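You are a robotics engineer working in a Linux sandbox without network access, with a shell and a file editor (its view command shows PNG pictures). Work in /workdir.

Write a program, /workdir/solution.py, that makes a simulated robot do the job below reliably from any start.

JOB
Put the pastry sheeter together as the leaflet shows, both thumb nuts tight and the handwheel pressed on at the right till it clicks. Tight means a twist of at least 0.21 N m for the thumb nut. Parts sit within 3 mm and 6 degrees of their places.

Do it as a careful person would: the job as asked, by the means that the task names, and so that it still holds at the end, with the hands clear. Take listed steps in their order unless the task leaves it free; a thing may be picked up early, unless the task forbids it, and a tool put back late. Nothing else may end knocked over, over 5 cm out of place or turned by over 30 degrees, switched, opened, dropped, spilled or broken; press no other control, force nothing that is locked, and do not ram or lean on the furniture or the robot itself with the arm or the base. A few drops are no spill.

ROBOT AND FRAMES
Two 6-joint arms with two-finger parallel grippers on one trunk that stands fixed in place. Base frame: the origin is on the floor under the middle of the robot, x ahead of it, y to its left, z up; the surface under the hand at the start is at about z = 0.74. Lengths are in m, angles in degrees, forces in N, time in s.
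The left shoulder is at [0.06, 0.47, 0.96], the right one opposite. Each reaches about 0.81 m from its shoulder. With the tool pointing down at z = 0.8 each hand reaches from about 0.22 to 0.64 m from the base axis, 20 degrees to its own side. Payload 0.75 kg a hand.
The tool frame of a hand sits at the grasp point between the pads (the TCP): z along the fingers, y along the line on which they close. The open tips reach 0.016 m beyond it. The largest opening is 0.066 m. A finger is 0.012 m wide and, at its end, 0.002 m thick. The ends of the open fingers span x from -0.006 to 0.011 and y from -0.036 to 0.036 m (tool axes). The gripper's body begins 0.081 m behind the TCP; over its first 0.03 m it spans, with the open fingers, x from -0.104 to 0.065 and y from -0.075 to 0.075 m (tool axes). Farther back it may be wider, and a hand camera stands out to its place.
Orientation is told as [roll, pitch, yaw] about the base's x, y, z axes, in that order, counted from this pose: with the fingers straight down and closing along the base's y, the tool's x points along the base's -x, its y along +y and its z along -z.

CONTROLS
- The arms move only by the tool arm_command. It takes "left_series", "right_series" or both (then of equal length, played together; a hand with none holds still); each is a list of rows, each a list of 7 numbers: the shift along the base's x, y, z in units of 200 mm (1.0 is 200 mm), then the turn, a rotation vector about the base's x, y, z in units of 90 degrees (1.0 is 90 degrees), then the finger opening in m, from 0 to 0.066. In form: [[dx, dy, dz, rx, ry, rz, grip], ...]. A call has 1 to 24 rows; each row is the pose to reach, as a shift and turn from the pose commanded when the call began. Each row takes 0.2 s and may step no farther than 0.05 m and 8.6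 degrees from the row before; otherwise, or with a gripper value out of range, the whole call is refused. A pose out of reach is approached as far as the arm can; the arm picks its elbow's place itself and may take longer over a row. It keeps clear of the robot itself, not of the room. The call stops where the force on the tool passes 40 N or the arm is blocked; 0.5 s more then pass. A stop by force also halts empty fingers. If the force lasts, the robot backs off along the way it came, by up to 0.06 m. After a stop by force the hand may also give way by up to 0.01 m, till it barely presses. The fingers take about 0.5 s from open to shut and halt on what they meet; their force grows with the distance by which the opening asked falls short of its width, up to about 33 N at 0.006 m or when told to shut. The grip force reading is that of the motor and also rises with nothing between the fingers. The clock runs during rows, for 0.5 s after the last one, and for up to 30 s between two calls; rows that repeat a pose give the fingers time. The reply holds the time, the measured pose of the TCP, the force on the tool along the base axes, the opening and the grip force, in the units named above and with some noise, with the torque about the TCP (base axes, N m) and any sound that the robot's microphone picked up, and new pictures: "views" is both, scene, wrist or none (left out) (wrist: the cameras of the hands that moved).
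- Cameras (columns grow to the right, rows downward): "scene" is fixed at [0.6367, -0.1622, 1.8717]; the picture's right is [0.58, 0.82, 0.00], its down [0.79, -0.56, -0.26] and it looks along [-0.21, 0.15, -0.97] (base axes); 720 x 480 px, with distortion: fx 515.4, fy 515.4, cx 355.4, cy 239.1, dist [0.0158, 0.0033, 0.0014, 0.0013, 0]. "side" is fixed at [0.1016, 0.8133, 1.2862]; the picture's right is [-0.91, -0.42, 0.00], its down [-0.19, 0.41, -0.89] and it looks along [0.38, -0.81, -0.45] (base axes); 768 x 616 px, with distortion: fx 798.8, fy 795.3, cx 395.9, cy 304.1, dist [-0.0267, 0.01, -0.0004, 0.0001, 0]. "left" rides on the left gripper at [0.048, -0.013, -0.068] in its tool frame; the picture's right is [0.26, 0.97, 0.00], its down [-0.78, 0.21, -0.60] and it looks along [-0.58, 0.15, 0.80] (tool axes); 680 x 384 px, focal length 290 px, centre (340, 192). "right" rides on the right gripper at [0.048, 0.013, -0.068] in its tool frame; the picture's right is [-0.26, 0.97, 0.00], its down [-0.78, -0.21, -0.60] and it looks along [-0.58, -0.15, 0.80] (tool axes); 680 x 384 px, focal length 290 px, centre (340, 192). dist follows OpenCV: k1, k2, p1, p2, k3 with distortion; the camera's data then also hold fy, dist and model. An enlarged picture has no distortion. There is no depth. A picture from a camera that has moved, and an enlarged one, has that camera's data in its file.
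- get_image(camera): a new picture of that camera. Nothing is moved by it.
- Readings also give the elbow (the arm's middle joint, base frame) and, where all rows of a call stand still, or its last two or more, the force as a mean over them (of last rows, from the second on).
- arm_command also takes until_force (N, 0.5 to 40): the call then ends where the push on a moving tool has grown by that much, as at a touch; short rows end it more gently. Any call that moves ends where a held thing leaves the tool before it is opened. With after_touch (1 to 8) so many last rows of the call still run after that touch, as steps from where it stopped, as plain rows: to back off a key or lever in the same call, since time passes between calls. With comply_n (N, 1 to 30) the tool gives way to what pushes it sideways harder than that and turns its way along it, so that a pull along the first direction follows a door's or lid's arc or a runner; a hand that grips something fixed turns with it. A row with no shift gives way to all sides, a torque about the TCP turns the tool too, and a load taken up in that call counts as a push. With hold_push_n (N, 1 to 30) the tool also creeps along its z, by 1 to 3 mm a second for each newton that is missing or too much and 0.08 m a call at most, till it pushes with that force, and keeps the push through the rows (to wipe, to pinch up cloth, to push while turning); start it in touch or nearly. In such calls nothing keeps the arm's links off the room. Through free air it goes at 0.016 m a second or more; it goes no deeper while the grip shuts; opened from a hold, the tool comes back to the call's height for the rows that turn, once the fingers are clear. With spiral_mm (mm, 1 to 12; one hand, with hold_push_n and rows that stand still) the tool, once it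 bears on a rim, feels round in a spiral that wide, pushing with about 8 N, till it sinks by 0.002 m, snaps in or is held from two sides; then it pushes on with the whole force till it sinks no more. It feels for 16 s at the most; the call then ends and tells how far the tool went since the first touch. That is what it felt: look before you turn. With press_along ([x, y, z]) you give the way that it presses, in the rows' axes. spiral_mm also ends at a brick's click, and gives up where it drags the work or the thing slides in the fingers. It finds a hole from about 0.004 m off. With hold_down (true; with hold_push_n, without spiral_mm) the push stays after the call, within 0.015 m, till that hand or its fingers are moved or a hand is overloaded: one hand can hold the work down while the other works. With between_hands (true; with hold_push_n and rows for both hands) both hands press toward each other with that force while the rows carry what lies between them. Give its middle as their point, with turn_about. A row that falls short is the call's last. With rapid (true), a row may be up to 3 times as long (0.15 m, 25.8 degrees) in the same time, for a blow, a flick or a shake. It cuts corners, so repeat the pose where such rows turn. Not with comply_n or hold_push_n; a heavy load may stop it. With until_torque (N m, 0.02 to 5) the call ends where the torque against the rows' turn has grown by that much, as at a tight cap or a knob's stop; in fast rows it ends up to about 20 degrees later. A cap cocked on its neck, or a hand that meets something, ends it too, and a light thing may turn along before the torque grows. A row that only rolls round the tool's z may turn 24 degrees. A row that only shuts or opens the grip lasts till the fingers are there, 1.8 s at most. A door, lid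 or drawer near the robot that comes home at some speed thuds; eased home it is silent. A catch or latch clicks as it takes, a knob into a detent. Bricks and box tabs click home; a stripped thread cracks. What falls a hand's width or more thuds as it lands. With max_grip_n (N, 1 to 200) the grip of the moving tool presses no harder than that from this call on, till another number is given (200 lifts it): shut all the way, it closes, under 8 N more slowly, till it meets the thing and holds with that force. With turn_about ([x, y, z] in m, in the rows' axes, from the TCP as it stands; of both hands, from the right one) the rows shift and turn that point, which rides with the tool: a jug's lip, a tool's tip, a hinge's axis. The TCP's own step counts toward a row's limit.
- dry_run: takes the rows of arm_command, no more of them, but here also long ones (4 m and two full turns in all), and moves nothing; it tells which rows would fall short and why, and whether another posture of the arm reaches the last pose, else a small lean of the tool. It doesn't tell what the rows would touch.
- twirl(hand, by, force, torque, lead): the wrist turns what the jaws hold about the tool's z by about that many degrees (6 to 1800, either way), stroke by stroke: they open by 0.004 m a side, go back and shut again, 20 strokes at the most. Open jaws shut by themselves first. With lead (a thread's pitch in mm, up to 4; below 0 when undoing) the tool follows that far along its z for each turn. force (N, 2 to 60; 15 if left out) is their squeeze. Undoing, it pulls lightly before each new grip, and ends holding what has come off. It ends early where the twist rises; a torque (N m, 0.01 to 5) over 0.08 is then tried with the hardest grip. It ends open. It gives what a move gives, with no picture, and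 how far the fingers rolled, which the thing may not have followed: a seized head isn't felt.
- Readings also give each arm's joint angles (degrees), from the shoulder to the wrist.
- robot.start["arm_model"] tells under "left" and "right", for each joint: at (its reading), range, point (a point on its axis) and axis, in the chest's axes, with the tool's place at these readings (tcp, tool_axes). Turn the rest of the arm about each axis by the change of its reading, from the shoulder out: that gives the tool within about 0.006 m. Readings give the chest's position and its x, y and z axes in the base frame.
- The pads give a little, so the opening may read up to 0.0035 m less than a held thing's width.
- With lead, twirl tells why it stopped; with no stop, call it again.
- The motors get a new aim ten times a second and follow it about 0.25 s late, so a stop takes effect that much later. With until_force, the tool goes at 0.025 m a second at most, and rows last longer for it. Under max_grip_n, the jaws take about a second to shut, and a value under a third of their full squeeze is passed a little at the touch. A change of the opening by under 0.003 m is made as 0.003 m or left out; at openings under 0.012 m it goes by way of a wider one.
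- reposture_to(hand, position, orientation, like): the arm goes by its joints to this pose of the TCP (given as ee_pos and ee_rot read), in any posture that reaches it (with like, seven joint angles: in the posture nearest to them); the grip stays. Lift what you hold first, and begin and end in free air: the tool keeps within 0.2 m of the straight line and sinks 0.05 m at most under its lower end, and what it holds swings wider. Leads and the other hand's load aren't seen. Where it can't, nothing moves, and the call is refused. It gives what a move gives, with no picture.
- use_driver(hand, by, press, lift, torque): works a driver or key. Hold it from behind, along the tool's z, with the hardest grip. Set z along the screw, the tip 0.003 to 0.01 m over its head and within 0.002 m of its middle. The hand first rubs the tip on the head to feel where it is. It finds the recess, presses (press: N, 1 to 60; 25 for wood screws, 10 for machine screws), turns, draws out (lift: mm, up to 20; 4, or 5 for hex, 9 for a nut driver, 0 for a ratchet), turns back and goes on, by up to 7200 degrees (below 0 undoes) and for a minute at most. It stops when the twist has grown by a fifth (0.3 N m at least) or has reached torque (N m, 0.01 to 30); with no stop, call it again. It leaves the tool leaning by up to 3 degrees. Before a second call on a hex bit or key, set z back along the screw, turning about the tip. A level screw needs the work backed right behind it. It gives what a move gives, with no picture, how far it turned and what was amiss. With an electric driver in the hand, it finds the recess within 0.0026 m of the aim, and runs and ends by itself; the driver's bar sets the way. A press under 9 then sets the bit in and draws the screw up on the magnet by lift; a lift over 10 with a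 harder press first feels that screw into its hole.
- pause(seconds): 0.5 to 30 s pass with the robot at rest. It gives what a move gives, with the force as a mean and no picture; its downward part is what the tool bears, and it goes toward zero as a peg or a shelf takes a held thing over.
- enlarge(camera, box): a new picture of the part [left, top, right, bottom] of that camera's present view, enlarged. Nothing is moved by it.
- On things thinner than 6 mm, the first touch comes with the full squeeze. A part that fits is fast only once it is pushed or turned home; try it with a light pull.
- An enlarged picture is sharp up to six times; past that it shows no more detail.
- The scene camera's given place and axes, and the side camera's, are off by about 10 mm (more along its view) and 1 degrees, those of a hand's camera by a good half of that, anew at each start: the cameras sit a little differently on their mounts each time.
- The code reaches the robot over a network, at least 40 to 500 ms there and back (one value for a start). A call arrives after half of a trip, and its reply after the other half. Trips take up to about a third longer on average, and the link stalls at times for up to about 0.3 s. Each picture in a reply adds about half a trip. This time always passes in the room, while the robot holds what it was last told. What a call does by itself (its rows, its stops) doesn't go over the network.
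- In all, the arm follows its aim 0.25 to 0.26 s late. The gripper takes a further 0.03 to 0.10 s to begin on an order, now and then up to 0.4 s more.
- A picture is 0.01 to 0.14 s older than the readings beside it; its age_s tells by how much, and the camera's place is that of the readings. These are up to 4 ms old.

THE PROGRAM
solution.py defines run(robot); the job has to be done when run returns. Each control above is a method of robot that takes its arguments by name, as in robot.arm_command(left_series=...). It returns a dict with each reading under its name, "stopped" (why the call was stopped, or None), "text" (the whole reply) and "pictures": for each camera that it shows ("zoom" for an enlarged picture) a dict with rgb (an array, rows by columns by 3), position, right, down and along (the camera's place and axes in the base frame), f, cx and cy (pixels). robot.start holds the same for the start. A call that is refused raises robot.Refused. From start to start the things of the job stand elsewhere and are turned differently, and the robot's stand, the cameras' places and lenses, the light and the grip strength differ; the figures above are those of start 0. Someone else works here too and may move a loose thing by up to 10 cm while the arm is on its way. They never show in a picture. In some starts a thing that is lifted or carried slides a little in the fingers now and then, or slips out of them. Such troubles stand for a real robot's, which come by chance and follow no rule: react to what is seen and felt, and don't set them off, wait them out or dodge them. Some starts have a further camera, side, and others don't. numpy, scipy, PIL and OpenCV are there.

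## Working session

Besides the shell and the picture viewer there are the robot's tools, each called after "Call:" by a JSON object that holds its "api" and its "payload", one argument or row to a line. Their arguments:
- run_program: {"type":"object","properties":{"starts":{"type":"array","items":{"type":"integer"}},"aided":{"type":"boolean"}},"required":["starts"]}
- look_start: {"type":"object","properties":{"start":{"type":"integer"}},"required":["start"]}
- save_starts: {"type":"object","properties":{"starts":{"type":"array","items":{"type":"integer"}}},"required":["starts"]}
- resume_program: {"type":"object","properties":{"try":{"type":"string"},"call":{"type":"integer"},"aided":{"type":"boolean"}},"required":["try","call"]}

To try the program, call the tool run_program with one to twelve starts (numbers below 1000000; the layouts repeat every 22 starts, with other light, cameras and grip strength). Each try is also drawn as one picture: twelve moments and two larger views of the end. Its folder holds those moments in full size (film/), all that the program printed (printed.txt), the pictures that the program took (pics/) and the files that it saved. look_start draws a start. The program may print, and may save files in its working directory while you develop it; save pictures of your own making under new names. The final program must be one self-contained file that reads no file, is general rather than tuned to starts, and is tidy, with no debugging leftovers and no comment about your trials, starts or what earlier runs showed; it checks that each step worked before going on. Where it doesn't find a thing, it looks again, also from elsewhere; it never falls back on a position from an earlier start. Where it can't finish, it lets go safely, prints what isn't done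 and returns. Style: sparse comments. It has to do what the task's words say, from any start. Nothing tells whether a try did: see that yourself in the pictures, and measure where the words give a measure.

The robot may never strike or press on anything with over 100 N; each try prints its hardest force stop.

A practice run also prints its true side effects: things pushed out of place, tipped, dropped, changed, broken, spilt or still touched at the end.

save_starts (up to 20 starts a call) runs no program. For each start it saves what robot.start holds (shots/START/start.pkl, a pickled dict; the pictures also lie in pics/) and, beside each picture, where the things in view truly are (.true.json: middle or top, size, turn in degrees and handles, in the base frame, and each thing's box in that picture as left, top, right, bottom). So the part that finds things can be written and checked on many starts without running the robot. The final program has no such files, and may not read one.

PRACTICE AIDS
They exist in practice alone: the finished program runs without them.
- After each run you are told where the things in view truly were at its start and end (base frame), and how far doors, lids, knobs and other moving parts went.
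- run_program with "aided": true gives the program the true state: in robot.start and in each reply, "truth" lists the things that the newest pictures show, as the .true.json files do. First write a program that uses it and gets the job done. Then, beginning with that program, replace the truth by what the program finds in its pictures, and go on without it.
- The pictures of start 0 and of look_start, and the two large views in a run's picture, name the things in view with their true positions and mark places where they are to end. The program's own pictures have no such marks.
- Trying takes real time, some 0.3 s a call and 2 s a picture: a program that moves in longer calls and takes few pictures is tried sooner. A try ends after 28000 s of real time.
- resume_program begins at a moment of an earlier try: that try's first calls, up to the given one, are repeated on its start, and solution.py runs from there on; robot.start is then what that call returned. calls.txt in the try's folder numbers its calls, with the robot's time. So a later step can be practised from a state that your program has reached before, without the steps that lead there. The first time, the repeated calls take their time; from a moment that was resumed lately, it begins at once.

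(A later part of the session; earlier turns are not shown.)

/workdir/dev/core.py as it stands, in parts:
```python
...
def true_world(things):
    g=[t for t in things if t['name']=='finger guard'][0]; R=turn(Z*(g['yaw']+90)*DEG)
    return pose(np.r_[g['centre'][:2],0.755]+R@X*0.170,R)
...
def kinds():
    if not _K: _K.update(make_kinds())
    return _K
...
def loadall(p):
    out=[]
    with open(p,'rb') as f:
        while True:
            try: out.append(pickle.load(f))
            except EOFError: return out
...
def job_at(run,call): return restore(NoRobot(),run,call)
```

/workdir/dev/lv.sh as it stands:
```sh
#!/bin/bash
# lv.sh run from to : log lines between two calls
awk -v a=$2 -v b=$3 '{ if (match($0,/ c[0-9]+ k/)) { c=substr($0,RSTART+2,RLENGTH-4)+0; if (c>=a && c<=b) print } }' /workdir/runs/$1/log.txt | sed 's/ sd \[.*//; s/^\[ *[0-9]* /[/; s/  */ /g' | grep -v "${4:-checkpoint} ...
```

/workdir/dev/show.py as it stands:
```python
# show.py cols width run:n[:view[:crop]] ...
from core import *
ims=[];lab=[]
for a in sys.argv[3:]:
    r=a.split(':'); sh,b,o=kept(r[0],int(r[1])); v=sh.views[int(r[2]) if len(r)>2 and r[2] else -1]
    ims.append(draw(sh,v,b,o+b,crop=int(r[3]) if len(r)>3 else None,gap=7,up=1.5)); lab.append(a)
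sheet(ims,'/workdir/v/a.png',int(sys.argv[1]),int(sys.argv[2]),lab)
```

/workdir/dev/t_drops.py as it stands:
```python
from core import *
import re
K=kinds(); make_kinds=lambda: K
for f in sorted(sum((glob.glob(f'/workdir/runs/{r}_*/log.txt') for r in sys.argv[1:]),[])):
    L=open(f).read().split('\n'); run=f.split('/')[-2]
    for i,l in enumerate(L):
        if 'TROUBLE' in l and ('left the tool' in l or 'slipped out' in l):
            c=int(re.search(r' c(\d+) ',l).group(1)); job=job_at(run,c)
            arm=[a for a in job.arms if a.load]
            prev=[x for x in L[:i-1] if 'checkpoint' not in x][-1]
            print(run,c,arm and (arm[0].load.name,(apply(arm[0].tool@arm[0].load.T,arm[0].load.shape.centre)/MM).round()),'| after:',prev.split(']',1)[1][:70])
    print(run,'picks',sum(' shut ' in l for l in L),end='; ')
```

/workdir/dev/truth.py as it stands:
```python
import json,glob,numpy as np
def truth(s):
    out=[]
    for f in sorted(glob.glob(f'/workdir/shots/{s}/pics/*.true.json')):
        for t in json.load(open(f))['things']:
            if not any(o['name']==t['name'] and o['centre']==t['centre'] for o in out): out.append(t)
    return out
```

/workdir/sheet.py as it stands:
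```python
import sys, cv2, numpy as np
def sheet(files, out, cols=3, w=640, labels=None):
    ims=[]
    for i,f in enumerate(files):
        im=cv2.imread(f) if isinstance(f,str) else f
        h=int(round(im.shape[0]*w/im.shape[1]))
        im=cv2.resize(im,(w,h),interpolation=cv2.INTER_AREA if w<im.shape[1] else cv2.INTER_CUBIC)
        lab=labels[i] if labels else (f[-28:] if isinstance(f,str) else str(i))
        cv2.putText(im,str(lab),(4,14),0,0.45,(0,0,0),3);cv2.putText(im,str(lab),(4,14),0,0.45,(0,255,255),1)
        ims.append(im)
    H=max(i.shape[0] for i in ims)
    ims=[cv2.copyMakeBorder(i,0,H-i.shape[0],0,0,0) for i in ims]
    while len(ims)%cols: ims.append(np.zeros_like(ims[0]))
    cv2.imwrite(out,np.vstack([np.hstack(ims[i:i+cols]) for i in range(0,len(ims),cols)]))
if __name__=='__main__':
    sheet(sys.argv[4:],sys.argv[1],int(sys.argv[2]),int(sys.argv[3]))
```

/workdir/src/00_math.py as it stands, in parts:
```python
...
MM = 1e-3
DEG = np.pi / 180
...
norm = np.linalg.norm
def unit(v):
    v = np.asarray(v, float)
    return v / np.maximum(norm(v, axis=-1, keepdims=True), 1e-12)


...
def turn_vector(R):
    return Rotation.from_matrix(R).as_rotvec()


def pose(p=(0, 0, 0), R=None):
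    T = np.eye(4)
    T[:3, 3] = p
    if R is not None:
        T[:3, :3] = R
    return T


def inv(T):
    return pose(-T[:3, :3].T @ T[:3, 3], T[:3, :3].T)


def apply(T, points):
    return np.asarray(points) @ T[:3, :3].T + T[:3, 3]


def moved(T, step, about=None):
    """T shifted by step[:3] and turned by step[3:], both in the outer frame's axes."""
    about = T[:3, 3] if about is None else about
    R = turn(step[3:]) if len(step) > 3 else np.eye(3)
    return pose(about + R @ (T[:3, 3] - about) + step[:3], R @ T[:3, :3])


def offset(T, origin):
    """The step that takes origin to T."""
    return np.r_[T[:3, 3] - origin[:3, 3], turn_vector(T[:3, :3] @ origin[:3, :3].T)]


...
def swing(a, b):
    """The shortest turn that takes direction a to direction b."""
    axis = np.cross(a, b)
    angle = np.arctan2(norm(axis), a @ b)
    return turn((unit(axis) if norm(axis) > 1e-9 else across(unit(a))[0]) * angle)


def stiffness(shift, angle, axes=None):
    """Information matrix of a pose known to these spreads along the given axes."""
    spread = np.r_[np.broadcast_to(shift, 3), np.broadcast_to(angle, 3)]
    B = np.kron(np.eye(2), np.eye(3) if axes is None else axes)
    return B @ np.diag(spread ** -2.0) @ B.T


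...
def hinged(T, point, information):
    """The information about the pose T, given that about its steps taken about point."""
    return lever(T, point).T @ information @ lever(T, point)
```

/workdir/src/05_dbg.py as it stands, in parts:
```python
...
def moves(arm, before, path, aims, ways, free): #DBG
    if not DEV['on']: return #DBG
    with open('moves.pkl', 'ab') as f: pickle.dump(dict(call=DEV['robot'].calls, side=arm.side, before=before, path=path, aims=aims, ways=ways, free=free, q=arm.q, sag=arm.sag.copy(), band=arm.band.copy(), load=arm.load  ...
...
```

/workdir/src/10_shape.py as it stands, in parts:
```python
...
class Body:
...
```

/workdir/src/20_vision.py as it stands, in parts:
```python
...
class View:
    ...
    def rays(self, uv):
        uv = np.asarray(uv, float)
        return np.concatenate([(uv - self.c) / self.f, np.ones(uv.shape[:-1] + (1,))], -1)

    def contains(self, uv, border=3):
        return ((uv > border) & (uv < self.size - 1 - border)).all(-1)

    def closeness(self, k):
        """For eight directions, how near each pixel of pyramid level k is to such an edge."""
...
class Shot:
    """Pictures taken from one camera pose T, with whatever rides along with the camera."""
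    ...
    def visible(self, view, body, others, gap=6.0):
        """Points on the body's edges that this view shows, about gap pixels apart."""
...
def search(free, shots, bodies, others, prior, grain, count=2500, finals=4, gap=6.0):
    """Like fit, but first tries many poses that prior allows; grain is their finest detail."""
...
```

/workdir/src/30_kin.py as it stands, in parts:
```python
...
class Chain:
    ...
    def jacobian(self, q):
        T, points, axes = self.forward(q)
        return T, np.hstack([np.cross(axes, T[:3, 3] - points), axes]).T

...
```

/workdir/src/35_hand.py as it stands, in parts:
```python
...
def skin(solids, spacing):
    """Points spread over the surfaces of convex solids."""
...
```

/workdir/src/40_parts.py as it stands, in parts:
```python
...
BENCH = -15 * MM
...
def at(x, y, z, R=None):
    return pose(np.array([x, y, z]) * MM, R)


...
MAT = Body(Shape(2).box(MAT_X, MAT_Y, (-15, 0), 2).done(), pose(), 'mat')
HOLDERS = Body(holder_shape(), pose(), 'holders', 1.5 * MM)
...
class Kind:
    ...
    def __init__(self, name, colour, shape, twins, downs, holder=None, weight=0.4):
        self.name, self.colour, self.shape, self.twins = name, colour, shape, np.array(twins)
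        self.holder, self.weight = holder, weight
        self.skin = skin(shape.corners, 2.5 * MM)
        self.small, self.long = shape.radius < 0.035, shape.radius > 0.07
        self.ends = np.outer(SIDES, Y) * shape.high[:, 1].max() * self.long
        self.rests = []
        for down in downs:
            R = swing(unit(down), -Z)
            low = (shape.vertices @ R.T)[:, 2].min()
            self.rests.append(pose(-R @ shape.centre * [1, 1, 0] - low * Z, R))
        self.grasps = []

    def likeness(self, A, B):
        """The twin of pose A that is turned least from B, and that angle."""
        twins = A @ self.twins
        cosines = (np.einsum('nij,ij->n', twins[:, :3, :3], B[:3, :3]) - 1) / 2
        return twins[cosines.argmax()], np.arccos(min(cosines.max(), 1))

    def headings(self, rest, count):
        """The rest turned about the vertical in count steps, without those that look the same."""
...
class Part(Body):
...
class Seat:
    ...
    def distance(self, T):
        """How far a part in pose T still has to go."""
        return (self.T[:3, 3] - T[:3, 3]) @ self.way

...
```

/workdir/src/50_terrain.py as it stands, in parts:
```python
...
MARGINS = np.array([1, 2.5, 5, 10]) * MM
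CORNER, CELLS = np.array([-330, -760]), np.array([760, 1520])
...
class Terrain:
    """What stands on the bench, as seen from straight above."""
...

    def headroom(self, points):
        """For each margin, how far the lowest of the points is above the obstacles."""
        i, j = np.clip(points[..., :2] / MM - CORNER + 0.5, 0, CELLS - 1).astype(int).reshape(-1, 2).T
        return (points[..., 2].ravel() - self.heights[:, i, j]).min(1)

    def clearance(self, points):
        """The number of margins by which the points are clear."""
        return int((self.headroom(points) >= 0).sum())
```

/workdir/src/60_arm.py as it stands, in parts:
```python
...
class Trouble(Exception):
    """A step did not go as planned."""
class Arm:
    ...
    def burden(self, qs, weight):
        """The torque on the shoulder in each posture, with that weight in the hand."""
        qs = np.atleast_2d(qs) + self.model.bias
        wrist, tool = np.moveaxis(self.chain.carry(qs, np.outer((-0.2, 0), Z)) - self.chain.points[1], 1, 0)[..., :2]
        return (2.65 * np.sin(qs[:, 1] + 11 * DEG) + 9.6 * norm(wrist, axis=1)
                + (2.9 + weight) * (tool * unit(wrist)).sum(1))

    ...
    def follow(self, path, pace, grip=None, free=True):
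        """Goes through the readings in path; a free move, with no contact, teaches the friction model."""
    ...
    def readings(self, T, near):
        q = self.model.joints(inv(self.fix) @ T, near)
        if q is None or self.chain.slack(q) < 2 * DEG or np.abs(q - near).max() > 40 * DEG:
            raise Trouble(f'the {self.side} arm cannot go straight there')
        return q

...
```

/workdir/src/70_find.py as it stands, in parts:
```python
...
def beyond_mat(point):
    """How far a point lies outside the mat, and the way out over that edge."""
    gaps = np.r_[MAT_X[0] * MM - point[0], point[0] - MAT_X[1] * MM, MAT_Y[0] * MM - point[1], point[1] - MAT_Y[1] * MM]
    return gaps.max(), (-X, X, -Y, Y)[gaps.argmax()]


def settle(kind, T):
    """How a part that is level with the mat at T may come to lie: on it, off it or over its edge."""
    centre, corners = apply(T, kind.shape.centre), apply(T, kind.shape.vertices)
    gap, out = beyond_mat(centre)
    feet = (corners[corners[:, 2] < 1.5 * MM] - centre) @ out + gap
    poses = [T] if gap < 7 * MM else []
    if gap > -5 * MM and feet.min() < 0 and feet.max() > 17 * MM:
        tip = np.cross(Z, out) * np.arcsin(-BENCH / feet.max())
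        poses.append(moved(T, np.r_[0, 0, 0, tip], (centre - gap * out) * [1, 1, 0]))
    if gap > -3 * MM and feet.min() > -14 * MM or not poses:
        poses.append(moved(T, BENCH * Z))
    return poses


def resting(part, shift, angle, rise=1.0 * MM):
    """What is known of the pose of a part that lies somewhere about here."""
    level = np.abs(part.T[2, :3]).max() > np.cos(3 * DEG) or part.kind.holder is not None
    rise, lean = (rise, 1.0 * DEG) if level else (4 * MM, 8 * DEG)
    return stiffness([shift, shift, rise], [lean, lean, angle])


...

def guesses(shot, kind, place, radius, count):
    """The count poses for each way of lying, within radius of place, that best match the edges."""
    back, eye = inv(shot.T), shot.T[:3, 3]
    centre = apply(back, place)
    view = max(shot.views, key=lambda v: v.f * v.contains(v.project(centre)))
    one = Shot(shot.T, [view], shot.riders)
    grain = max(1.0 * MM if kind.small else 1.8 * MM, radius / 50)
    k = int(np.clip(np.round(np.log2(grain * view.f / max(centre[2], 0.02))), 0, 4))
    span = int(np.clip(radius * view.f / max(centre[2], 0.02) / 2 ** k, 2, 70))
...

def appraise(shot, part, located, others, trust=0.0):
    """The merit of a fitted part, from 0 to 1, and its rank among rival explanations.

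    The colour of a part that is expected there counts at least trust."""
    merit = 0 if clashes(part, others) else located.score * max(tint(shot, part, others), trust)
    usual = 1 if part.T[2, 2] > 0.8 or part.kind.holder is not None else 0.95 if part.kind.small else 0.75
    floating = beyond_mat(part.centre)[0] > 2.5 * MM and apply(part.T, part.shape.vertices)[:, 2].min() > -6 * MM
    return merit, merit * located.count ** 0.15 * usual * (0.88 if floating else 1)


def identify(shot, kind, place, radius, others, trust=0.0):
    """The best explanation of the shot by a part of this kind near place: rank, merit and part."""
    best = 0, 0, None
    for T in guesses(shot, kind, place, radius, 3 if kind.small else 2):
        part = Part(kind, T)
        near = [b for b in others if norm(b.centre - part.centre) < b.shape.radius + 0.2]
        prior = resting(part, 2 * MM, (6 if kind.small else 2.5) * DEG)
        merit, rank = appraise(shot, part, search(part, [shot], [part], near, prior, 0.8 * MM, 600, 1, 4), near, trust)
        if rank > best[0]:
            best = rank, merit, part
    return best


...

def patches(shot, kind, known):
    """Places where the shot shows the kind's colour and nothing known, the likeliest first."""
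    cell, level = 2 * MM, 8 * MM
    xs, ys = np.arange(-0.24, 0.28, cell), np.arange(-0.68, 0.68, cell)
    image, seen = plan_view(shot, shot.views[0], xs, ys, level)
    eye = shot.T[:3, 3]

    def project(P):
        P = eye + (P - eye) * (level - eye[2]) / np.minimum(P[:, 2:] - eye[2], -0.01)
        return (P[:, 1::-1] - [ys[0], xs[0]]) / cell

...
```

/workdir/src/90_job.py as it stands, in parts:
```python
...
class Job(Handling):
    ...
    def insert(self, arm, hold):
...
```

```bash
cd /workdir && grep -n "down \|peck\|above\|TROUBLE" runs/032_start73/log.txt | sed -n '/c18[0-9]\|c19[0-9]/p' | head -14 | cut -c1-150; echo; for r in runs/03[12]_start*; do awk -v r=$(basename $r) '/== /{s=$0; sub(/.*== /,"",s)} /down  (12|20)/{print r, s, $0}' $r/log.txt; done | cut -c1-150 | head -40
```

```text
122:[ 531 c182 k75]   above [ 0.14  0.96 27.82  0.2   0.15  0.29]
125:[ 537 c185 k78]   peck  [ 0.38 -1.68 20.26 -0.73 -0.05 -0.11]
127:[ 546 c188 k80]   down  0 [ 3.44 -1.69 18.02 -1.46 -0.78  0.67]
128:[ 554 c189 k80]   down  5 [ 3.58 -1.79 17.91 -1.32 -1.11  0.63]
129:[ 564 c190 k80]   down  12 [ 3.84 -2.21 17.57 -1.44 -1.7   0.66]
130:[ 574 c191 k80]   down  20 [ 5.88 -4.57 15.43 -2.13 -2.07  0.49]
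131:[ 590 c193 k80] TROUBLE the steel roller sticks on the way in
135:[ 600 c194 k80] TROUBLE the left arm was stopped: stopped in row 18 (left hand): the arm was blocked; the commanded pose is now the measured one
141:[ 626 c196 k81] TROUBLE the left arm was stopped: stopped in row 24 (left hand): the arm was blocked; the commanded pose is now the measured one
145:[ 639 c197 k81] TROUBLE the left arm was stopped: stopped in row 24 (left hand): the arm was blocked; the commanded pose is now the measured one
151:[ 663 c199 k82] TROUBLE the left arm was stopped: stopped in row 24 (left hand): the arm was blocked; the commanded pose is now the measured one

031_start50 left lower bearing [ 538 c144 k52]   down  12 [ 0.9  -0.74 17.56 -0.62 -0.6   0.2 ]
031_start50 left lower bearing [ 544 c145 k52]   down  20 [ 0.96 -0.8  17.68 -0.81 -0.71  0.3 ]
031_start50 left lower bearing [ 585 c158 k55]   down  12 [ 1.37 -0.83 17.32 -0.65 -0.71  0.27]
031_start50 left lower bearing [ 591 c159 k55]   down  20 [ 1.31 -1.1  17.34 -0.84 -0.82  0.27]
031_start50 left lower bearing [ 657 c172 k58]   down  12 [ 1.1  -0.61 17.19 -0.63 -0.68  0.18]
031_start50 left lower bearing [ 663 c173 k58]   down  20 [ 1.29 -0.78 17.22 -0.82 -0.89  0.18]
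032_start73 steel roller [ 564 c190 k80]   down  12 [ 3.84 -2.21 17.57 -1.44 -1.7   0.66]
032_start73 steel roller [ 574 c191 k80]   down  20 [ 5.88 -4.57 15.43 -2.13 -2.07  0.49]
032_start76 front dough table [1255 c438 k165]   down  12 [ 1.1   1.69  2.83  1.   -0.96 -0.34]
032_start76 front dough table [1263 c439 k165]   down  20 [  0.39   0.72 -13.06   0.35  -0.69  -0.27]
032_start80 steel roller [ 937 c331 k102]   down  12 [ 1.36  0.73  4.9   0.64 -0.59 -0.22]
032_start80 steel roller [ 944 c332 k102]   down  20 [ 1.79  0.95  4.63  0.94 -0.89 -0.32]
032_start80 steel roller [1039 c370 k121]   down  12 [ 3.01  0.69  4.48  1.93 -1.17 -1.53]
032_start80 steel roller [1045 c371 k121]   down  20 [ 5.88  1.97  2.64  2.56 -2.03 -2.17]
```

```bash
cd /workdir/dev && cat > t_rise.py <<'E'
from core import *
rows=[]
for r in sorted(glob.glob('/workdir/runs/03[12]_start*')):
    run=os.path.basename(r); cks=sorted(glob.glob(r+'/*state*'))+sorted(glob.glob(r+'/ck/*'))
    if not rows: print(cks[:2])
    try: j=job_at(run,300)
    except Exception as e: print(run,e); continue
    for m in loadall(r+'/moves.pkl'):
        a=[x for x in j.arms if x.side==m['side']][0]; w=kinds()[m['load']].weight if m['load'] else 0
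        b=a.burden(np.array([m['before'],m['path'][-1]]),w); want=(m['before'][1]-m['path'][-1][1])/DEG; got=(m['before'][1]-m['q'][1])/DEG
        if b.min()>11.3 and want>0.3: rows.append((b.mean(),run[4:],m['call'],m['load'],want,got,len(m['aims'])))
for r in sorted(rows,key=lambda r:r[0]): print('%.2f %s c%d %s want %.2f got %.2f rows %d'%r)
E
cat harness.py | head -50; python3 t_rise.py | tail -50
```

```text
import traceback
class Rec:
    def __init__(self, robot):
        self.__dict__.update(r=robot, start=robot.start, Refused=robot.Refused, calls=0, last=robot.start)
    def __getattr__(self, name):
        f = getattr(self.r, name)
        def call(**k):
            self.calls += 1
            out = f(**k)
            if 'time' in out and 'left_ee_pos' in out: self.last = out
            if 'heard' in out.get('text', '') or out.get('stopped'):
                log('   !', name, out.get('stopped'), [l for l in out.get('text', '').split('\n') if 'heard' in l])
            return out
        return call
def harness(body):
    def run(robot):
        cv2.setNumThreads(1)
        robot = Rec(robot); DEV.update(on=True, robot=robot)
        try: body(robot)
        except Exception:
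            log(traceback.format_exc()); print(traceback.format_exc()[-500:])
        import resource; log('END cpu', round(time.process_time()), 'rss', resource.getrusage(0).ru_maxrss>>10)
    return run
ARM_STATE = ('q', 'aim', 'grip', 'sag', 'band', 'unsure', 'fix', 'width', 'opening')
def slim(start):
    s = {k: v for k, v in start.items() if k != 'pictures'}
    s['pictures'] = {n: {k: v for k, v in p.items() if k != 'rgb'} for n, p in start['pictures'].items()}
    return s
def save_state(job):
    r = DEV['robot']
    d = dict(start=slim(r.start), scene=job.scene, calls=r.calls, done=[s.done for s in job.seats],
             parts=[(p.name, p.T, job.seats.index(p.seat) if p.seat else None) for p in job.parts],
             arms=[dict({k: getattr(a, k) for k in ARM_STATE}, adrift=a.adrift, base0=a.model.base0, x=a.model.x, cov=a.model.covariance,
                        sightings=a.model.sightings, load=a.load and (a.load.name, a.load.T)) for a in job.arms])
    pickle.dump(d, open(f'ck_{r.calls}.pkl', 'wb')); log('checkpoint', r.calls)
def restore(robot, run, call):
    import glob
    d = pickle.load(open(sorted(glob.glob(f'/workdir/runs/{run}*/ck_{call}.pkl'), key=len)[0], 'rb'))
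    robot.start, robot.calls = d['start'], d['calls']
    for side in ('left', 'right'): robot.start['pictures'][side]['rgb'] = np.zeros((384, 680, 3), np.uint8)
    robot.start['pictures']['scene']['rgb'] = np.zeros((480, 720, 3), np.uint8)
    job = Job(robot); job.scene = d['scene']; job.arms = []
    for name, T, seat in d['parts']:
        p = Part(job.kinds[name], T); p.seat = None if seat is None else job.seats[seat]; job.parts.append(p)
    for i, s in enumerate(job.seats): s.done = d['done'][i] if 'done' in d else any(p.seat is s for p in job.parts)
    for side, s in zip(('left', 'right'), d['arms']):
        a = Arm(robot, side, s['base0']); job.arms.append(a)
        for k in ARM_STATE: setattr(a, k, s[k])
        a.model._use(s['x']); a.model.covariance, a.model.sightings = s['cov'], s['sightings']
        a.adrift = s.get('adrift', False); job.trunk = Body(TRUNK, a.model.base, 'trunk')
[]
031_start36 list index out of range
[]
031_start40 list index out of range
[]
031_start45 list index out of range
[]
031_start46 list index out of range
[]
031_start47 list index out of range
[]
031_start50 list index out of range
[]
031_start53 list index out of range
[]
031_start59 list index out of range
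[]
031_start61 list index out of range
[]
031_start65 list index out of range
[]
032_start66 list index out of range
[]
032_start68 list index out of range
[]
032_start71 list index out of range
[]
032_start73 list index out of range
[]
032_start76 list index out of range
[]
032_start78 list index out of range
[]
032_start79 list index out of range
[]
032_start80 list index out of range
[]
032_start82 list index out of range
[]
032_start85 list index out of range
```

```bash
cd /workdir/dev && cat >> core.py <<'E'
def cks(run): return sorted(int(f.split('ck_')[1][:-4]) for f in glob.glob(f'/workdir/runs/{run}/ck_*.pkl'))
def job_near(run,call): return job_at(run,max([c for c in cks(run) if c<=call] or cks(run)[:1]))
E
sed -i "s/job_at(run,300)/job_near(run,300)/; /if not rows: print/d; s/; cks=sorted.*//" t_rise.py; python3 t_rise.py | tail -40
```

```text
11.36 start85 c673 bridge plate want 4.66 got 4.47 rows 13
11.36 start61 c480 bridge plate want 3.93 got 4.13 rows 21
11.39 start65 c320 wooden roller want 3.96 got 3.82 rows 13
11.42 start85 c301 steel roller want 0.38 got -0.01 rows 5
11.43 start61 c494 bridge plate want 1.06 got 1.15 rows 10
11.50 start78 c562 bridge plate want 4.37 got 4.39 rows 15
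11.51 start66 c607 bridge plate want 6.05 got 6.35 rows 23
11.52 start85 c317 steel roller want 4.80 got 4.33 rows 17
11.58 start40 c297 wooden roller want 9.75 got 9.25 rows 37
11.71 start47 c222 steel roller want 3.95 got 3.57 rows 16
11.73 start85 c346 steel roller want 0.53 got 0.24 rows 7
11.75 start40 c294 wooden roller want 3.88 got 3.68 rows 17
11.86 start59 c189 steel roller want 3.58 got 3.26 rows 17
11.96 start65 c238 steel roller want 3.90 got 3.34 rows 17
12.24 start36 c266 steel roller want 4.42 got 2.60 rows 30
12.51 start73 c193 steel roller want 1.98 got -0.01 rows 25
12.76 start80 c281 steel roller want 2.68 got -0.20 rows 25
12.76 start73 c203 steel roller want 2.69 got 0.12 rows 23
```

```bash
cd /workdir && cp -r src src_bak_032 && python3 - <<'E'
import sys; sys.path.insert(0,'/workdir/dev'); from ed import sub
sub('60',"    STALL, LIFTS = 13.0, 11.6\n","    STALL, STICKS, LIFTS = 13.0, 12.05, 11.6\n")
sub('60',"(2.4 - reserve) / 0.6])","(2.4 - reserve) / 0.6, (1.15 - reserve) / 0.15])")
sub('60',"""                path.append(self.readings(moved(last, step * share), path[-1]))
            last = T
        return path[1:]
""","""                path.append(self.spare_shoulder(self.readings(moved(last, step * share), path[-1]), path[-1]))
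            last = T
        return path[1:]

    def spare_shoulder(self, q, near):
        \"\"\"Where the shoulder cannot lift, the other joints do and the tool leans a little.\"\"\"
        rise = near[1] - q[1]
        if rise <= 0 or self.burden(near, self.weight) < self.STICKS:
            return q
        J = self.chain.jacobian((q + near) / 2)[1] * np.repeat([1, 0.02], 3)[:, None]
        return q + np.insert(np.linalg.lstsq(np.delete(J, 1, 1), -rise * J[:, 1], rcond=None)[0], 1, rise)
""")
sub('60',"""                return self.follow(path, 0.02, free=False)

""","""                return self.follow(path, 0.02, free=False)
        if self.burden(self.q, self.weight) > self.STICKS:
            raise Trouble(f'the {self.side} arm cannot lift its load')

""")
sub('40',"at(0, 0, 60.3), 25, 6)","at(0, 0, 60.3), 21.5, 6)")
sub('40',"at(0, 0, 101.2), 25, 6)","at(0, 0, 101.2), 21.5, 6)")
E
grep -n "def jacobian" -A8 src/30_kin.py; dev/lv.sh 032_start68 40 90 'sight\|checkpoint\|sheeter' 190 | grep "pan\|table\|identify" | head -16
```

```text
43:    def jacobian(self, q):
44-        T, points, axes = self.forward(q)
45-        return T, np.hstack([np.cross(axes, T[:3, 3] - points), axes]).T
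46-
47-    def solve(self, T, q):
48-        """Joint angles near q that reach T, or None."""
49-        q = np.array(q, float)
50-        for _ in range(25):
51-            at, J = self.jacobian(q)
[c57 k21] examine scene [ 12. -356. 8.] [('dough table', 0.65)] p=[ 13.1 -340.9 -0.6] r=[-0.2 0.4 1.8]
[c58 k22] examine scene [ 116. -352. 8.] [('dough table', 0.49)] p=[ 124.4 -375.7 -0.6] r=[2.4 0.9 6.3]
[c59 k23] examine scene [ 118. -408. 8.] [('dough table', 0.47)] p=[ 127.8 -375.6 -0.5] r=[ 1.8 -0.3 5.9]
[c60 k24] examine scene [ 118. -296. 8.] [('dough table', 0.45)] p=[ 190.4 -329.9 19.3] r=[-71.4 68.7 58.3]
[c61 k25] examine scene [-176. 122. 8.] [('dough table', 0.27)] p=[-227.6 118.2 13.1] r=[-0.1 92.6 -0.2]
[c62 k26] examine scene [ -66. -442. 8.] [('flour pan', 0.84)] p=[ -65.1 -419.7 0.2] r=[-0.7 -0.2 -4.2]
```

```bash
cd /workdir && dev/lv.sh 032_start68 90 190 'sight\|checkpoint\|sheeter' 200 | grep "pan\|identify\|TROUBLE" | head -12; cd dev; python3 - <<'E'
from core import *
for s in (2,24):
    tr=truth(s); W=true_world(tr)
    for t in tr:
        if t['name'] in('flour pan','dough table'): print(t['name'],apply(inv(W),t['centre'])/MM,t['tilt'],round(t['yaw']-90-turn_vector(W[:3,:3])[2]/DEG,1),(np.array(t['foot_top_z'])-.755)/MM)
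E
```

```text
[c92 k37] == flour pan
[c93 k38] plan flour pan: right g178 w3 cost 5.8 via 0 [0.2, 3.8] tilt [31, 31] open 16 rel 2 
[c95 k38] recheck flour pan 0.62 0.62 n 312 p=[ -66.4 -425. -1.5] r=[ 2.9 5.8 -4.6] by [-0.53 -5.82 -1.74]
[c95 k39] plan flour pan: right g178 w3 cost 5.8 via 0 [0.2, 3.8] tilt [28, 31] open 16 rel 2 
[c97 k39] recheck flour pan 0.55 0.55 n 311 p=[ -65.2 -425.3 -0.4] r=[ 3.8 3.1 -5.7] by [ 0.82 -0.42 1.14]
[c97 k39] identify 0.84 rank 1.34 vs 1.29 p=[ -66.8 -423. 14.6] r=[-178.9 6.6 -1.5]
[c97 k40] TROUBLE the flour pan keeps eluding the hand
[c97 k40] == flour pan
[c103 k41] recheck flour pan 0.86 0.86 n 180 p=[ -65.2 -423.1 17. ] r=[-178.3 5.9 -1.6] by [ 1.66 -0. 2.43]
[c103 k42] TROUBLE no grasp takes the flour pan to its place
[c103 k42] == flour pan
[c108 k43] recheck flour pan 0.90 0.90 n 179 p=[ -65.3 -423.1 17.1] r=[-178.8 6.1 -1.7] by [-0.1 -0.09 0.08]
flour pan [ -68.26 -420.71    8.  ] 0 -4.0 [ 0. 16.]
dough table [  10.08 -342.92   11.  ] 0 1.0 [ 0. 23.]
dough table [ 128.4  -378.82    5.  ] 16 -176.0 [-16.  26.]
flour pan [ -68.26 -420.71    8.  ] 0 -4.0 [ 0. 16.]
dough table [  10.08 -342.92   11.  ] 0 1.0 [ 0. 23.]
dough table [ 128.4  -378.82    5.  ] 16 -176.0 [-16.  26.]
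```

```bash
cd /workdir/dev; python3 show.py 2 760 032_start68:39:0 032_start68:40:0 032_start68:27 032_start68:23
```

```text
(no output)
```

View /workdir/v/a.png

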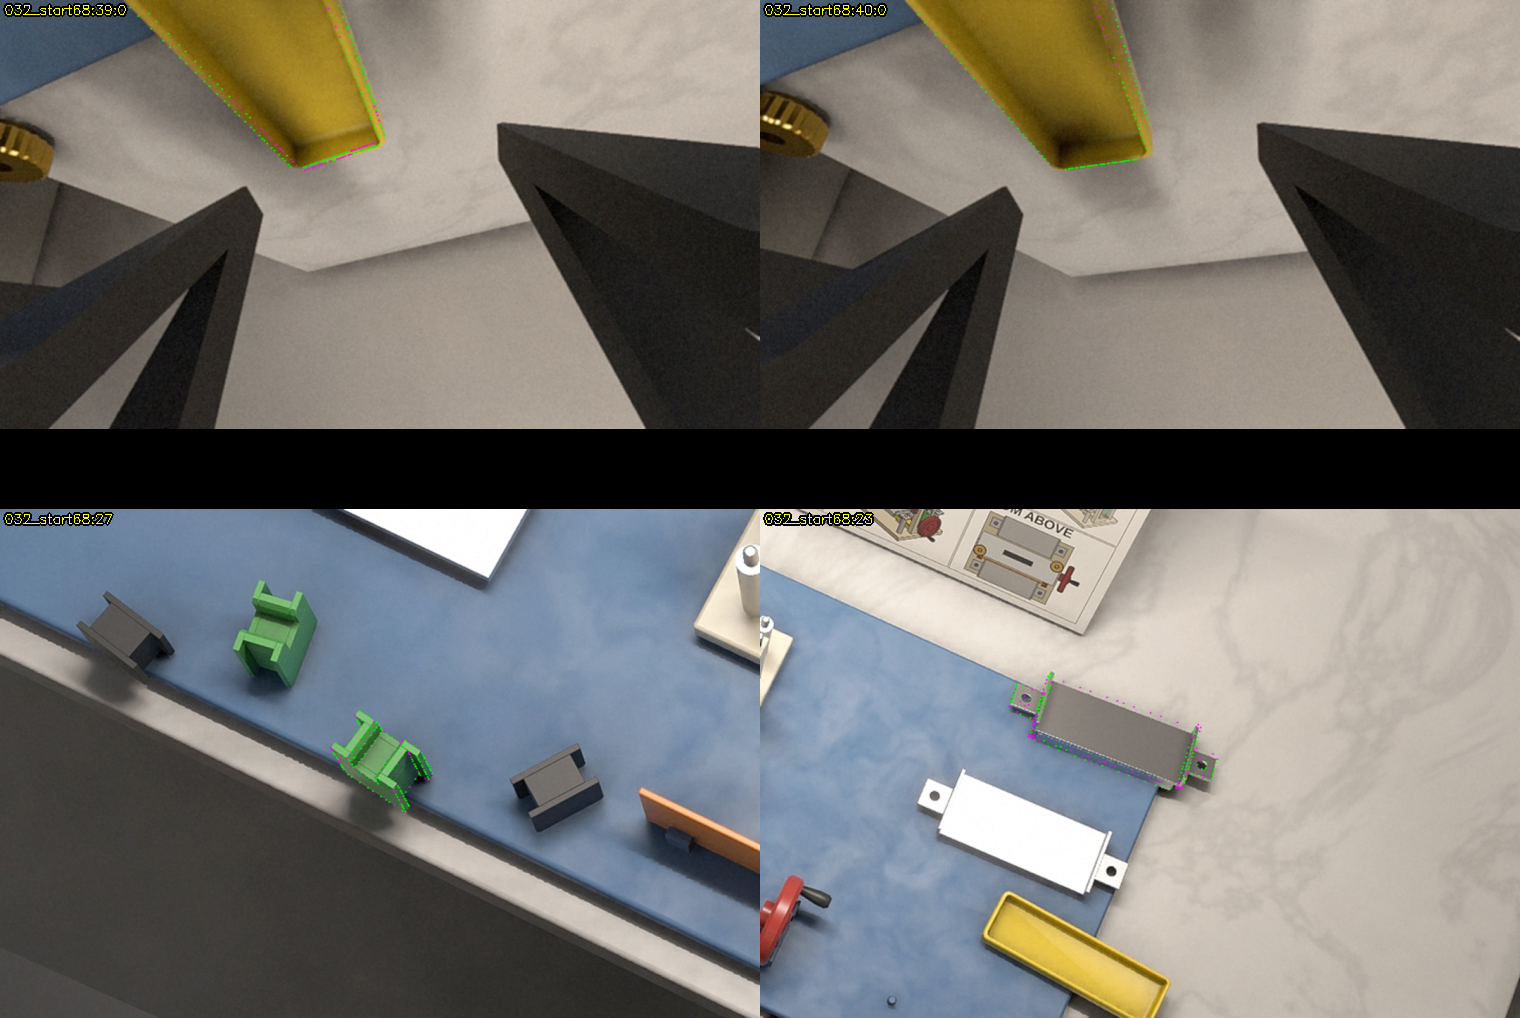

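```bash
cd /workdir/dev; python3 t_drops.py 028 031 032 2>&1 | cut -c1-200 | head -40; sed -n 84,117p ../src/20_vision.py; sed -n 158,166p ../src/20_vision.py
```

```text
028_start23 picks 3; 028_start25 picks 5; 028_start26 picks 18; 028_start28 picks 18; 028_start30 picks 0; 028_start31 picks 3; 028_start33 picks 8; 028_start37 picks 5; 028_start38 362 ('dough table'
028_start38 picks 14; 028_start43 178 ('lower bearing', array([-183.,  118.,   56.])) | after:   shut 20.3 of 20.7 force 33.1 [ 1.3  -0.72  0.5   0.02 -0.22  0.  ]
028_start43 picks 6; 031_start36 picks 7; 031_start40 picks 13; 031_start45 182 ('lower bearing', array([-176., -133.,   55.])) | after:   plan right lower bearing: left g240 w34 cost 19.1 via 2 [0.6,
031_start45 684 ('thumb nut', array([  -7., -400.,   50.])) | after:   shut 28.3 of 28.5 force 33.1 [-0.61 -0.56 -1.25 -0.57  0.14 -0.02]
031_start45 picks 26; 031_start46 picks 1; 031_start47 143 ('lower bearing', array([-176.,  193.,   47.])) | after:   plan right lower bearing: left g240 w21 cost 9.3 via 1 [0.2, 0.5, 1.
031_start47 455 ('dough table', array([-55.,   2., 226.])) | after:   plan front dough table: right g204 w2 cost 0.3 via 0 [0.3] tilt [1] 
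031_start47 picks 16; 031_start50 picks 18; 031_start53 398 ('dough table', array([   1., -297.,   47.])) | after:   shut 2.2 of 2.5 force 33.0 [-0.87  1.36  1.09  0.22  0.11  0.01]
031_start53 picks 23; 031_start59 795 ('handwheel', array([  -0., -131.,  107.])) | after:   shut 13.3 of 14.0 force 32.7 [ 0.61 -0.39  1.48  0.07 -0.04 -0.1 ]
031_start59 picks 21; 031_start61 picks 22; 031_start65 744 ('handwheel', array([  -1., -129.,  106.])) | after:  == handwheel
031_start65 picks 22; 032_start66 picks 19; 032_start68 picks 0; 032_start71 picks 21; 032_start73 picks 4; 032_start76 picks 18; 032_start78 picks 20; 032_start79 148 ('lower bearing', array([-185., 
032_start79 171 ('lower bearing', array([-164.,  328.,   48.])) | after:   shut 20.2 of 20.7 force 31.5 [-1.12  0.53 -0.46 -0.41  0.28  0.21]
032_start79 picks 4; 032_start80 picks 9; 032_start82 picks 19; 032_start85 picks 26; 
class Shot:
    """Pictures taken from one camera pose T, with whatever rides along with the camera."""

    def __init__(self, T, views=(), riders=()):
        self.T, self.views, self.riders = T, list(views), list(riders)

    def covers(self):
        return [Body(b.shape, self.T @ b.T, b.name, b.margin) for b in self.riders]

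    def visible(self, view, body, others, gap=6.0):
        """Points on the body's edges that this view shows, about gap pixels apart."""
        eye, back = self.T[:3, 3], inv(self.T)
        local = apply(inv(body.T), eye)
        near = max(norm(local - body.shape.centre) - 0.6 * body.shape.radius, 0.06)
        P, t, probe = body.shape.outline(local, body.shape.spacing * view.f / near / gap)
        C = apply(back @ body.T, P)
        uv = view.project(C)
        keep = (C[:, 2] > 0.02) & view.contains(uv)
        for other in self.views:
            if other.f > 1.4 * view.f:
                keep &= ~other.contains(other.project(C), 12)
        t = t @ body.T[:3, :3].T
        P = apply(body.T, P)
        keep &= np.abs((unit(P - eye) * t).sum(1)) < 0.97
        P, t, probe = P[keep], t[keep], probe[keep]
        keep = ~body.shape.hides(local, probe, -0.06 * MM)
        P, t = P[keep], t[keep]
        for other in list(others) + self.covers():
            if other is not body and len(P):
                keep = ~other.hides(eye, P)
                P, t = P[keep], t[keep]
        return P, t


class Fit:
    """Quality of a pose: the share of edge points confirmed, their number and the pose's information."""

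    def __init__(self, T, matches, information):
        support = np.concatenate([m.support() for m in matches] + [np.zeros(0)])
        self.T, self.count, self.information = T, len(support), information
        self.score, self.evidence = support.sum() / (len(support) + 10), (support - 0.4).sum()
```

```bash
cd /workdir && python3 - <<'E'
import sys; sys.path.insert(0,'/workdir/dev'); from ed import sub
# terrain
sub('50','''    def headroom(self, points):
        """For each margin, how far the lowest of the points is above the obstacles."""
        i, j = np.clip(points[..., :2] / MM - CORNER + 0.5, 0, CELLS - 1).astype(int).reshape(-1, 2).T
        return (points[..., 2].ravel() - self.heights[:, i, j]).min(1)
''','''    def gaps(self, points):
        """For each margin, how far the points are above the obstacles."""
        i, j = np.clip(points[..., :2] / MM - CORNER + 0.5, 0, CELLS - 1).astype(int).reshape(-1, 2).T
        return points[..., 2].ravel() - self.heights[:, i, j]

    def headroom(self, points):
        return self.gaps(points).min(1)
''')
sub('50','''        return int((self.headroom(points) >= 0).sum())
''','''        return int((self.headroom(points) >= 0).sum())

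    def first_hit(self, eye, place):
        """Where the line from eye to place first meets the obstacles."""
        line = place + np.outer(np.arange(0.2, 0, -0.004), unit(eye - place))
        hits = line[self.gaps(line)[0] < 8 * MM]
        return hits[0] if len(hits) else place

    def topple(self, kind, T):
        """The pose in which a part comes to rest when it is let down from T."""
        for _ in range(5):
            points, centre = apply(T, kind.skin[::5]), apply(T, kind.shape.centre)
            hull = ConvexHull(np.column_stack([(points - centre)[:, :2], self.gaps(points)[0]]), qhull_options='QJ')
            planes = hull.equations[hull.equations[:, 2] < -0.01]
            tip = np.cross(Z, planes[(planes[:, 3] / planes[:, 2]).argmin(), :3])
            T = moved(T, np.r_[0, 0, 0, tip / max(norm(tip) / 0.15, 1)], centre)
        return moved(T, -(self.headroom(apply(T, kind.skin))[0] + MARGINS[0]) * Z)


GROUND = Terrain([MAT])
''')
# kinds
sub('40','''        self.rests = []
        for down in downs:
            R = swing(unit(down), -Z)
            low = (shape.vertices @ R.T)[:, 2].min()
            self.rests.append(pose(-R @ shape.centre * [1, 1, 0] - low * Z, R))
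        self.grasps = []
''','''        self.rests, self.grasps, self.racked = [self.rest(down) for down in downs], [], []

    def rest(self, down):
        R = swing(unit(down), -Z)
        return pose(-R @ self.shape.centre * [1, 1, 0] - (self.shape.vertices @ R.T)[:, 2].min() * Z, R)

    def attitudes(self):
        """Rests with every side down, some 20 degrees apart."""
        downs = [-Z]
        for down in unit(np.random.default_rng(0).normal(size=(1500, 3))):
            if (self.twins[:, :3, :3] @ down @ np.transpose(downs)).max() < np.cos(19 * DEG):
                downs.append(down)
        return [self.rest(down) for down in downs]
''')
# find
sub('70','''    if gap > -5 * MM and feet.min() < 0 and feet.max() > 17 * MM:
        tip = np.cross(Z, out) * np.arcsin(-BENCH / feet.max())
        poses.append(moved(T, np.r_[0, 0, 0, tip], (centre - gap * out) * [1, 1, 0]))
''','''    if feet.min() < 0 and feet.max() > (0 if kind.long else 17 * MM):
        tipped = moved(GROUND.topple(kind, moved(T, 6 * MM * out)), -6 * MM * out)
        poses += [tipped] * (norm(offset(tipped, T)[3:]) > 4 * DEG).item()
''')
s=open('/workdir/src/70_find.py').read()
a=s.index('def guesses('); b=s.index('def appraise(')
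s=s[:a]+'''def guesses(shot, kind, rests, place, radius, count):
    """The count turns of these rests that best match the edges around a place on the ground.

    Each comes with its rating and the line of sight to its middle, scaled to a fall of one."""
    back = inv(shot.T)
    centre = apply(back, place)
    view = max(shot.views, key=lambda v: v.f * v.contains(v.project(centre)))
    one = Shot(shot.T, [view], shot.riders)
    grain = max(1.0 * MM if kind.small else 1.8 * MM, radius / 30)
    k = int(np.clip(np.round(np.log2(grain * view.f / max(centre[2], 0.02))), 0, 4))
    span = int(np.clip(radius * view.f / max(centre[2], 0.02) / 2 ** k, 2, 70))
    maps = np.pad(view.closeness(k), ((0, 0), (span, span), (span, span)), constant_values=0.15)
    windows = np.lib.stride_tricks.sliding_window_view(maps, (2 * span + 1,) * 2, (1, 2))
    found, chosen = [], []
    for heading in [h for rest in rests for h in kind.headings(rest, 24 if kind.small else 72)]:
        T = moved(heading, place)
        P, t = one.visible(view, Body(kind.shape, T), (), 2 ** k * (2.5 if kind.small else 4))
        if len(P) < 12:
            continue
        uv = view.project(apply(back, P))
        tangent = view.project(apply(back, P + 1e-4 * t)) - uv
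        b = np.round(np.arctan2(-tangent[:, 0], tangent[:, 1]) * 8 / np.pi).astype(int) % 8
        u, v = (uv / 2 ** k + 1.5).astype(int).T
        _, top, _, peak = cv2.minMaxLoc(windows[b, v, u].mean(0))
        middle = view.project(apply(back @ T, kind.shape.centre))
        ray = shot.T[:3, :3] @ view.rays(middle + (np.array(peak) - span) * 2 ** k)
        found.append(((top - 0.2) * len(P) ** 0.3, heading, ray / min(ray[2], -0.05)))
    for guess in sorted(found, key=lambda f: -f[0]):
        if len(chosen) < count and all(kind.likeness(guess[1], other[1])[1] > 17 * DEG for other in chosen):
            chosen.append(guess)
    return chosen


def lying(shot, kind, place, radius, others):
    """Fits of a part that lies on the mat or the bench near place."""
    eye, ground = shot.T[:3, 3], np.r_[place[:2], BENCH * (beyond_mat(place)[0] > 7 * MM)]
    found = [g for rest in kind.rests for g in guesses(shot, kind, [rest], ground, radius, 3 if kind.small else 2)]
    for rate, heading, ray in found:
        height = apply(heading, kind.shape.centre)[2] - eye[2]
        if rate > 0.55 * max(f[0] for f in found):
            for T in settle(kind, moved(heading, (eye + ray * height) * [1, 1, 0])):
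                part = Part(kind, moved(T, ray * [1, 1, 0] * (apply(T, kind.shape.centre)[2] - eye[2] - height)))
                prior = resting(part, 2 * MM, (6 if kind.small else 2.5) * DEG)
                yield part, search(part, [shot], [part], others, prior, 0.8 * MM, 600, 1, 4)


def tumbled(shot, kind, place, radius, others):
    """Fits of a part that has landed near place in any attitude, on anything."""
    eye, ground = shot.T[:3, 3], place - kind.rests[0][2, 3] * Z - kind.shape.centre[2] * Z
    for _, heading, ray in guesses(shot, kind, kind.attitudes(), ground, radius, 10):
        centre = apply(moved(heading, ground), kind.shape.centre)
        part = Part(kind, moved(heading, ground - centre + eye + ray * (centre[2] - eye[2])))
        for depth, angle, grain in ((0.03, 8, 1.3), (0.006, 3, 0.8)):
            shift = np.array([2 * MM, 2 * MM, depth * norm(place - eye) + 3 * MM])
            prior = hinged(part.T, part.centre, stiffness(shift, angle * DEG, swing(Z, ray)))
            located = search(part, [shot], [part], others if depth < 0.01 else [], prior, grain * MM, 1200, 2, 4)
            # Along the line of sight, it lies as far off as the other things let it.
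            poses = [moved(located.T, ray * d) for d in np.arange(-shift[2], shift[2], 2 * MM)]
            part.T = next((T for T in poses if not clashes(Part(kind, T), others, 0)), located.T)
        yield part, located


'''+s[b:]
a=s.index('def identify('); b=s.index('def patches(')
s=s[:a]+'''def identify(shot, kind, place, radius, others, trust=0.0, fits=lying):
    """The best explanation of the shot by a part of this kind near place: rank, merit and part."""
    near, best = [b for b in others if norm(b.centre - place) < b.shape.radius + 0.2], (0, 0, None)
    for part, located in fits(shot, kind, place, radius, near):
        merit, rank = appraise(shot, part, located, near, trust)
        if rank > best[0]:
            best = rank, merit, part
    return best


def clashes(part, others, leeway=4 * MM):
    """Whether the part reaches into other things, or into the ground by more than leeway."""
    points = apply(part.T, part.kind.skin[::3])
    gaps = [MAT.distance(points + leeway * Z) + leeway / 2, points[:, 2] - BENCH + 2 * leeway]
    gaps += [other.distance(points) for other in others if other is not part and other is not HOLDERS
             and norm(other.centre - part.centre) < other.shape.radius + part.shape.radius]
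    return any((gap < -1 * MM).mean() > 0.04 for gap in gaps)


'''+s[b:]
open('/workdir/src/70_find.py','w').write(s)
E
sed -n 1,20p src/00_math.py; sed -n 51,57p src/00_math.py; cat dev/t_id2.py | head -30
```

```text
"""Assembles the pastry sheeter.

Every part has a small CAD model whose edges are fitted to the pictures. The world
frame sits on the mat under the middle of the sheeter: x away from the robot, y to
the left, z up. Lengths are in metres, but shapes are drawn in millimetres.
"""
import functools
import itertools

import cv2
import numpy as np
from scipy.optimize import least_squares
from scipy.spatial import ConvexHull
from scipy.spatial.transform import Rotation

MM = 1e-3
DEG = np.pi / 180
X, Y, Z = np.eye(3)
norm = np.linalg.norm

def moved(T, step, about=None):
    """T shifted by step[:3] and turned by step[3:], both in the outer frame's axes."""
    about = T[:3, 3] if about is None else about
    R = turn(step[3:]) if len(step) > 3 else np.eye(3)
    return pose(about + R @ (T[:3, 3] - about) + step[:3], R @ T[:3, :3])


from core import *
K=kinds(); ims=[]
for a in sys.argv[1:]:
    r,n,names=a.split(':'); sh,b,o=kept(r,int(n)); place=b[0].centre; rows=[]; t=time.time()
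    for nm in names.split(','):
        k=[k for k in K.values() if nm in k.name][0]
        for T in guesses(sh,k,place,0.016 if k.small else 0.04,3 if k.small else 2):
            p=Part(k,T); f=search(p,[sh],[p],o,resting(p,2*MM,(6 if k.small else 2.5)*DEG),0.8*MM,600,1,4); m,rk=appraise(sh,p,f,o)
            rows.append((rk,f'  {nm} rank {rk:.2f} {f.score:.2f} n {f.count} tint {tint(sh,p,o):.2f} clash {int(clashes(p,o))} c={(p.centre/MM).round()} up={p.T[2,:3].round(1)}',p))
    print(a,f'{time.time()-t:.1f}s'); rows.sort(key=lambda r:-r[0])
    for _,t,p in rows[:3]: print(t); ims.append(draw(sh,sh.views[-1],[p],o,crop=30,gap=5,up=2))
sheet(ims,'../v/a.png',6,280)
```

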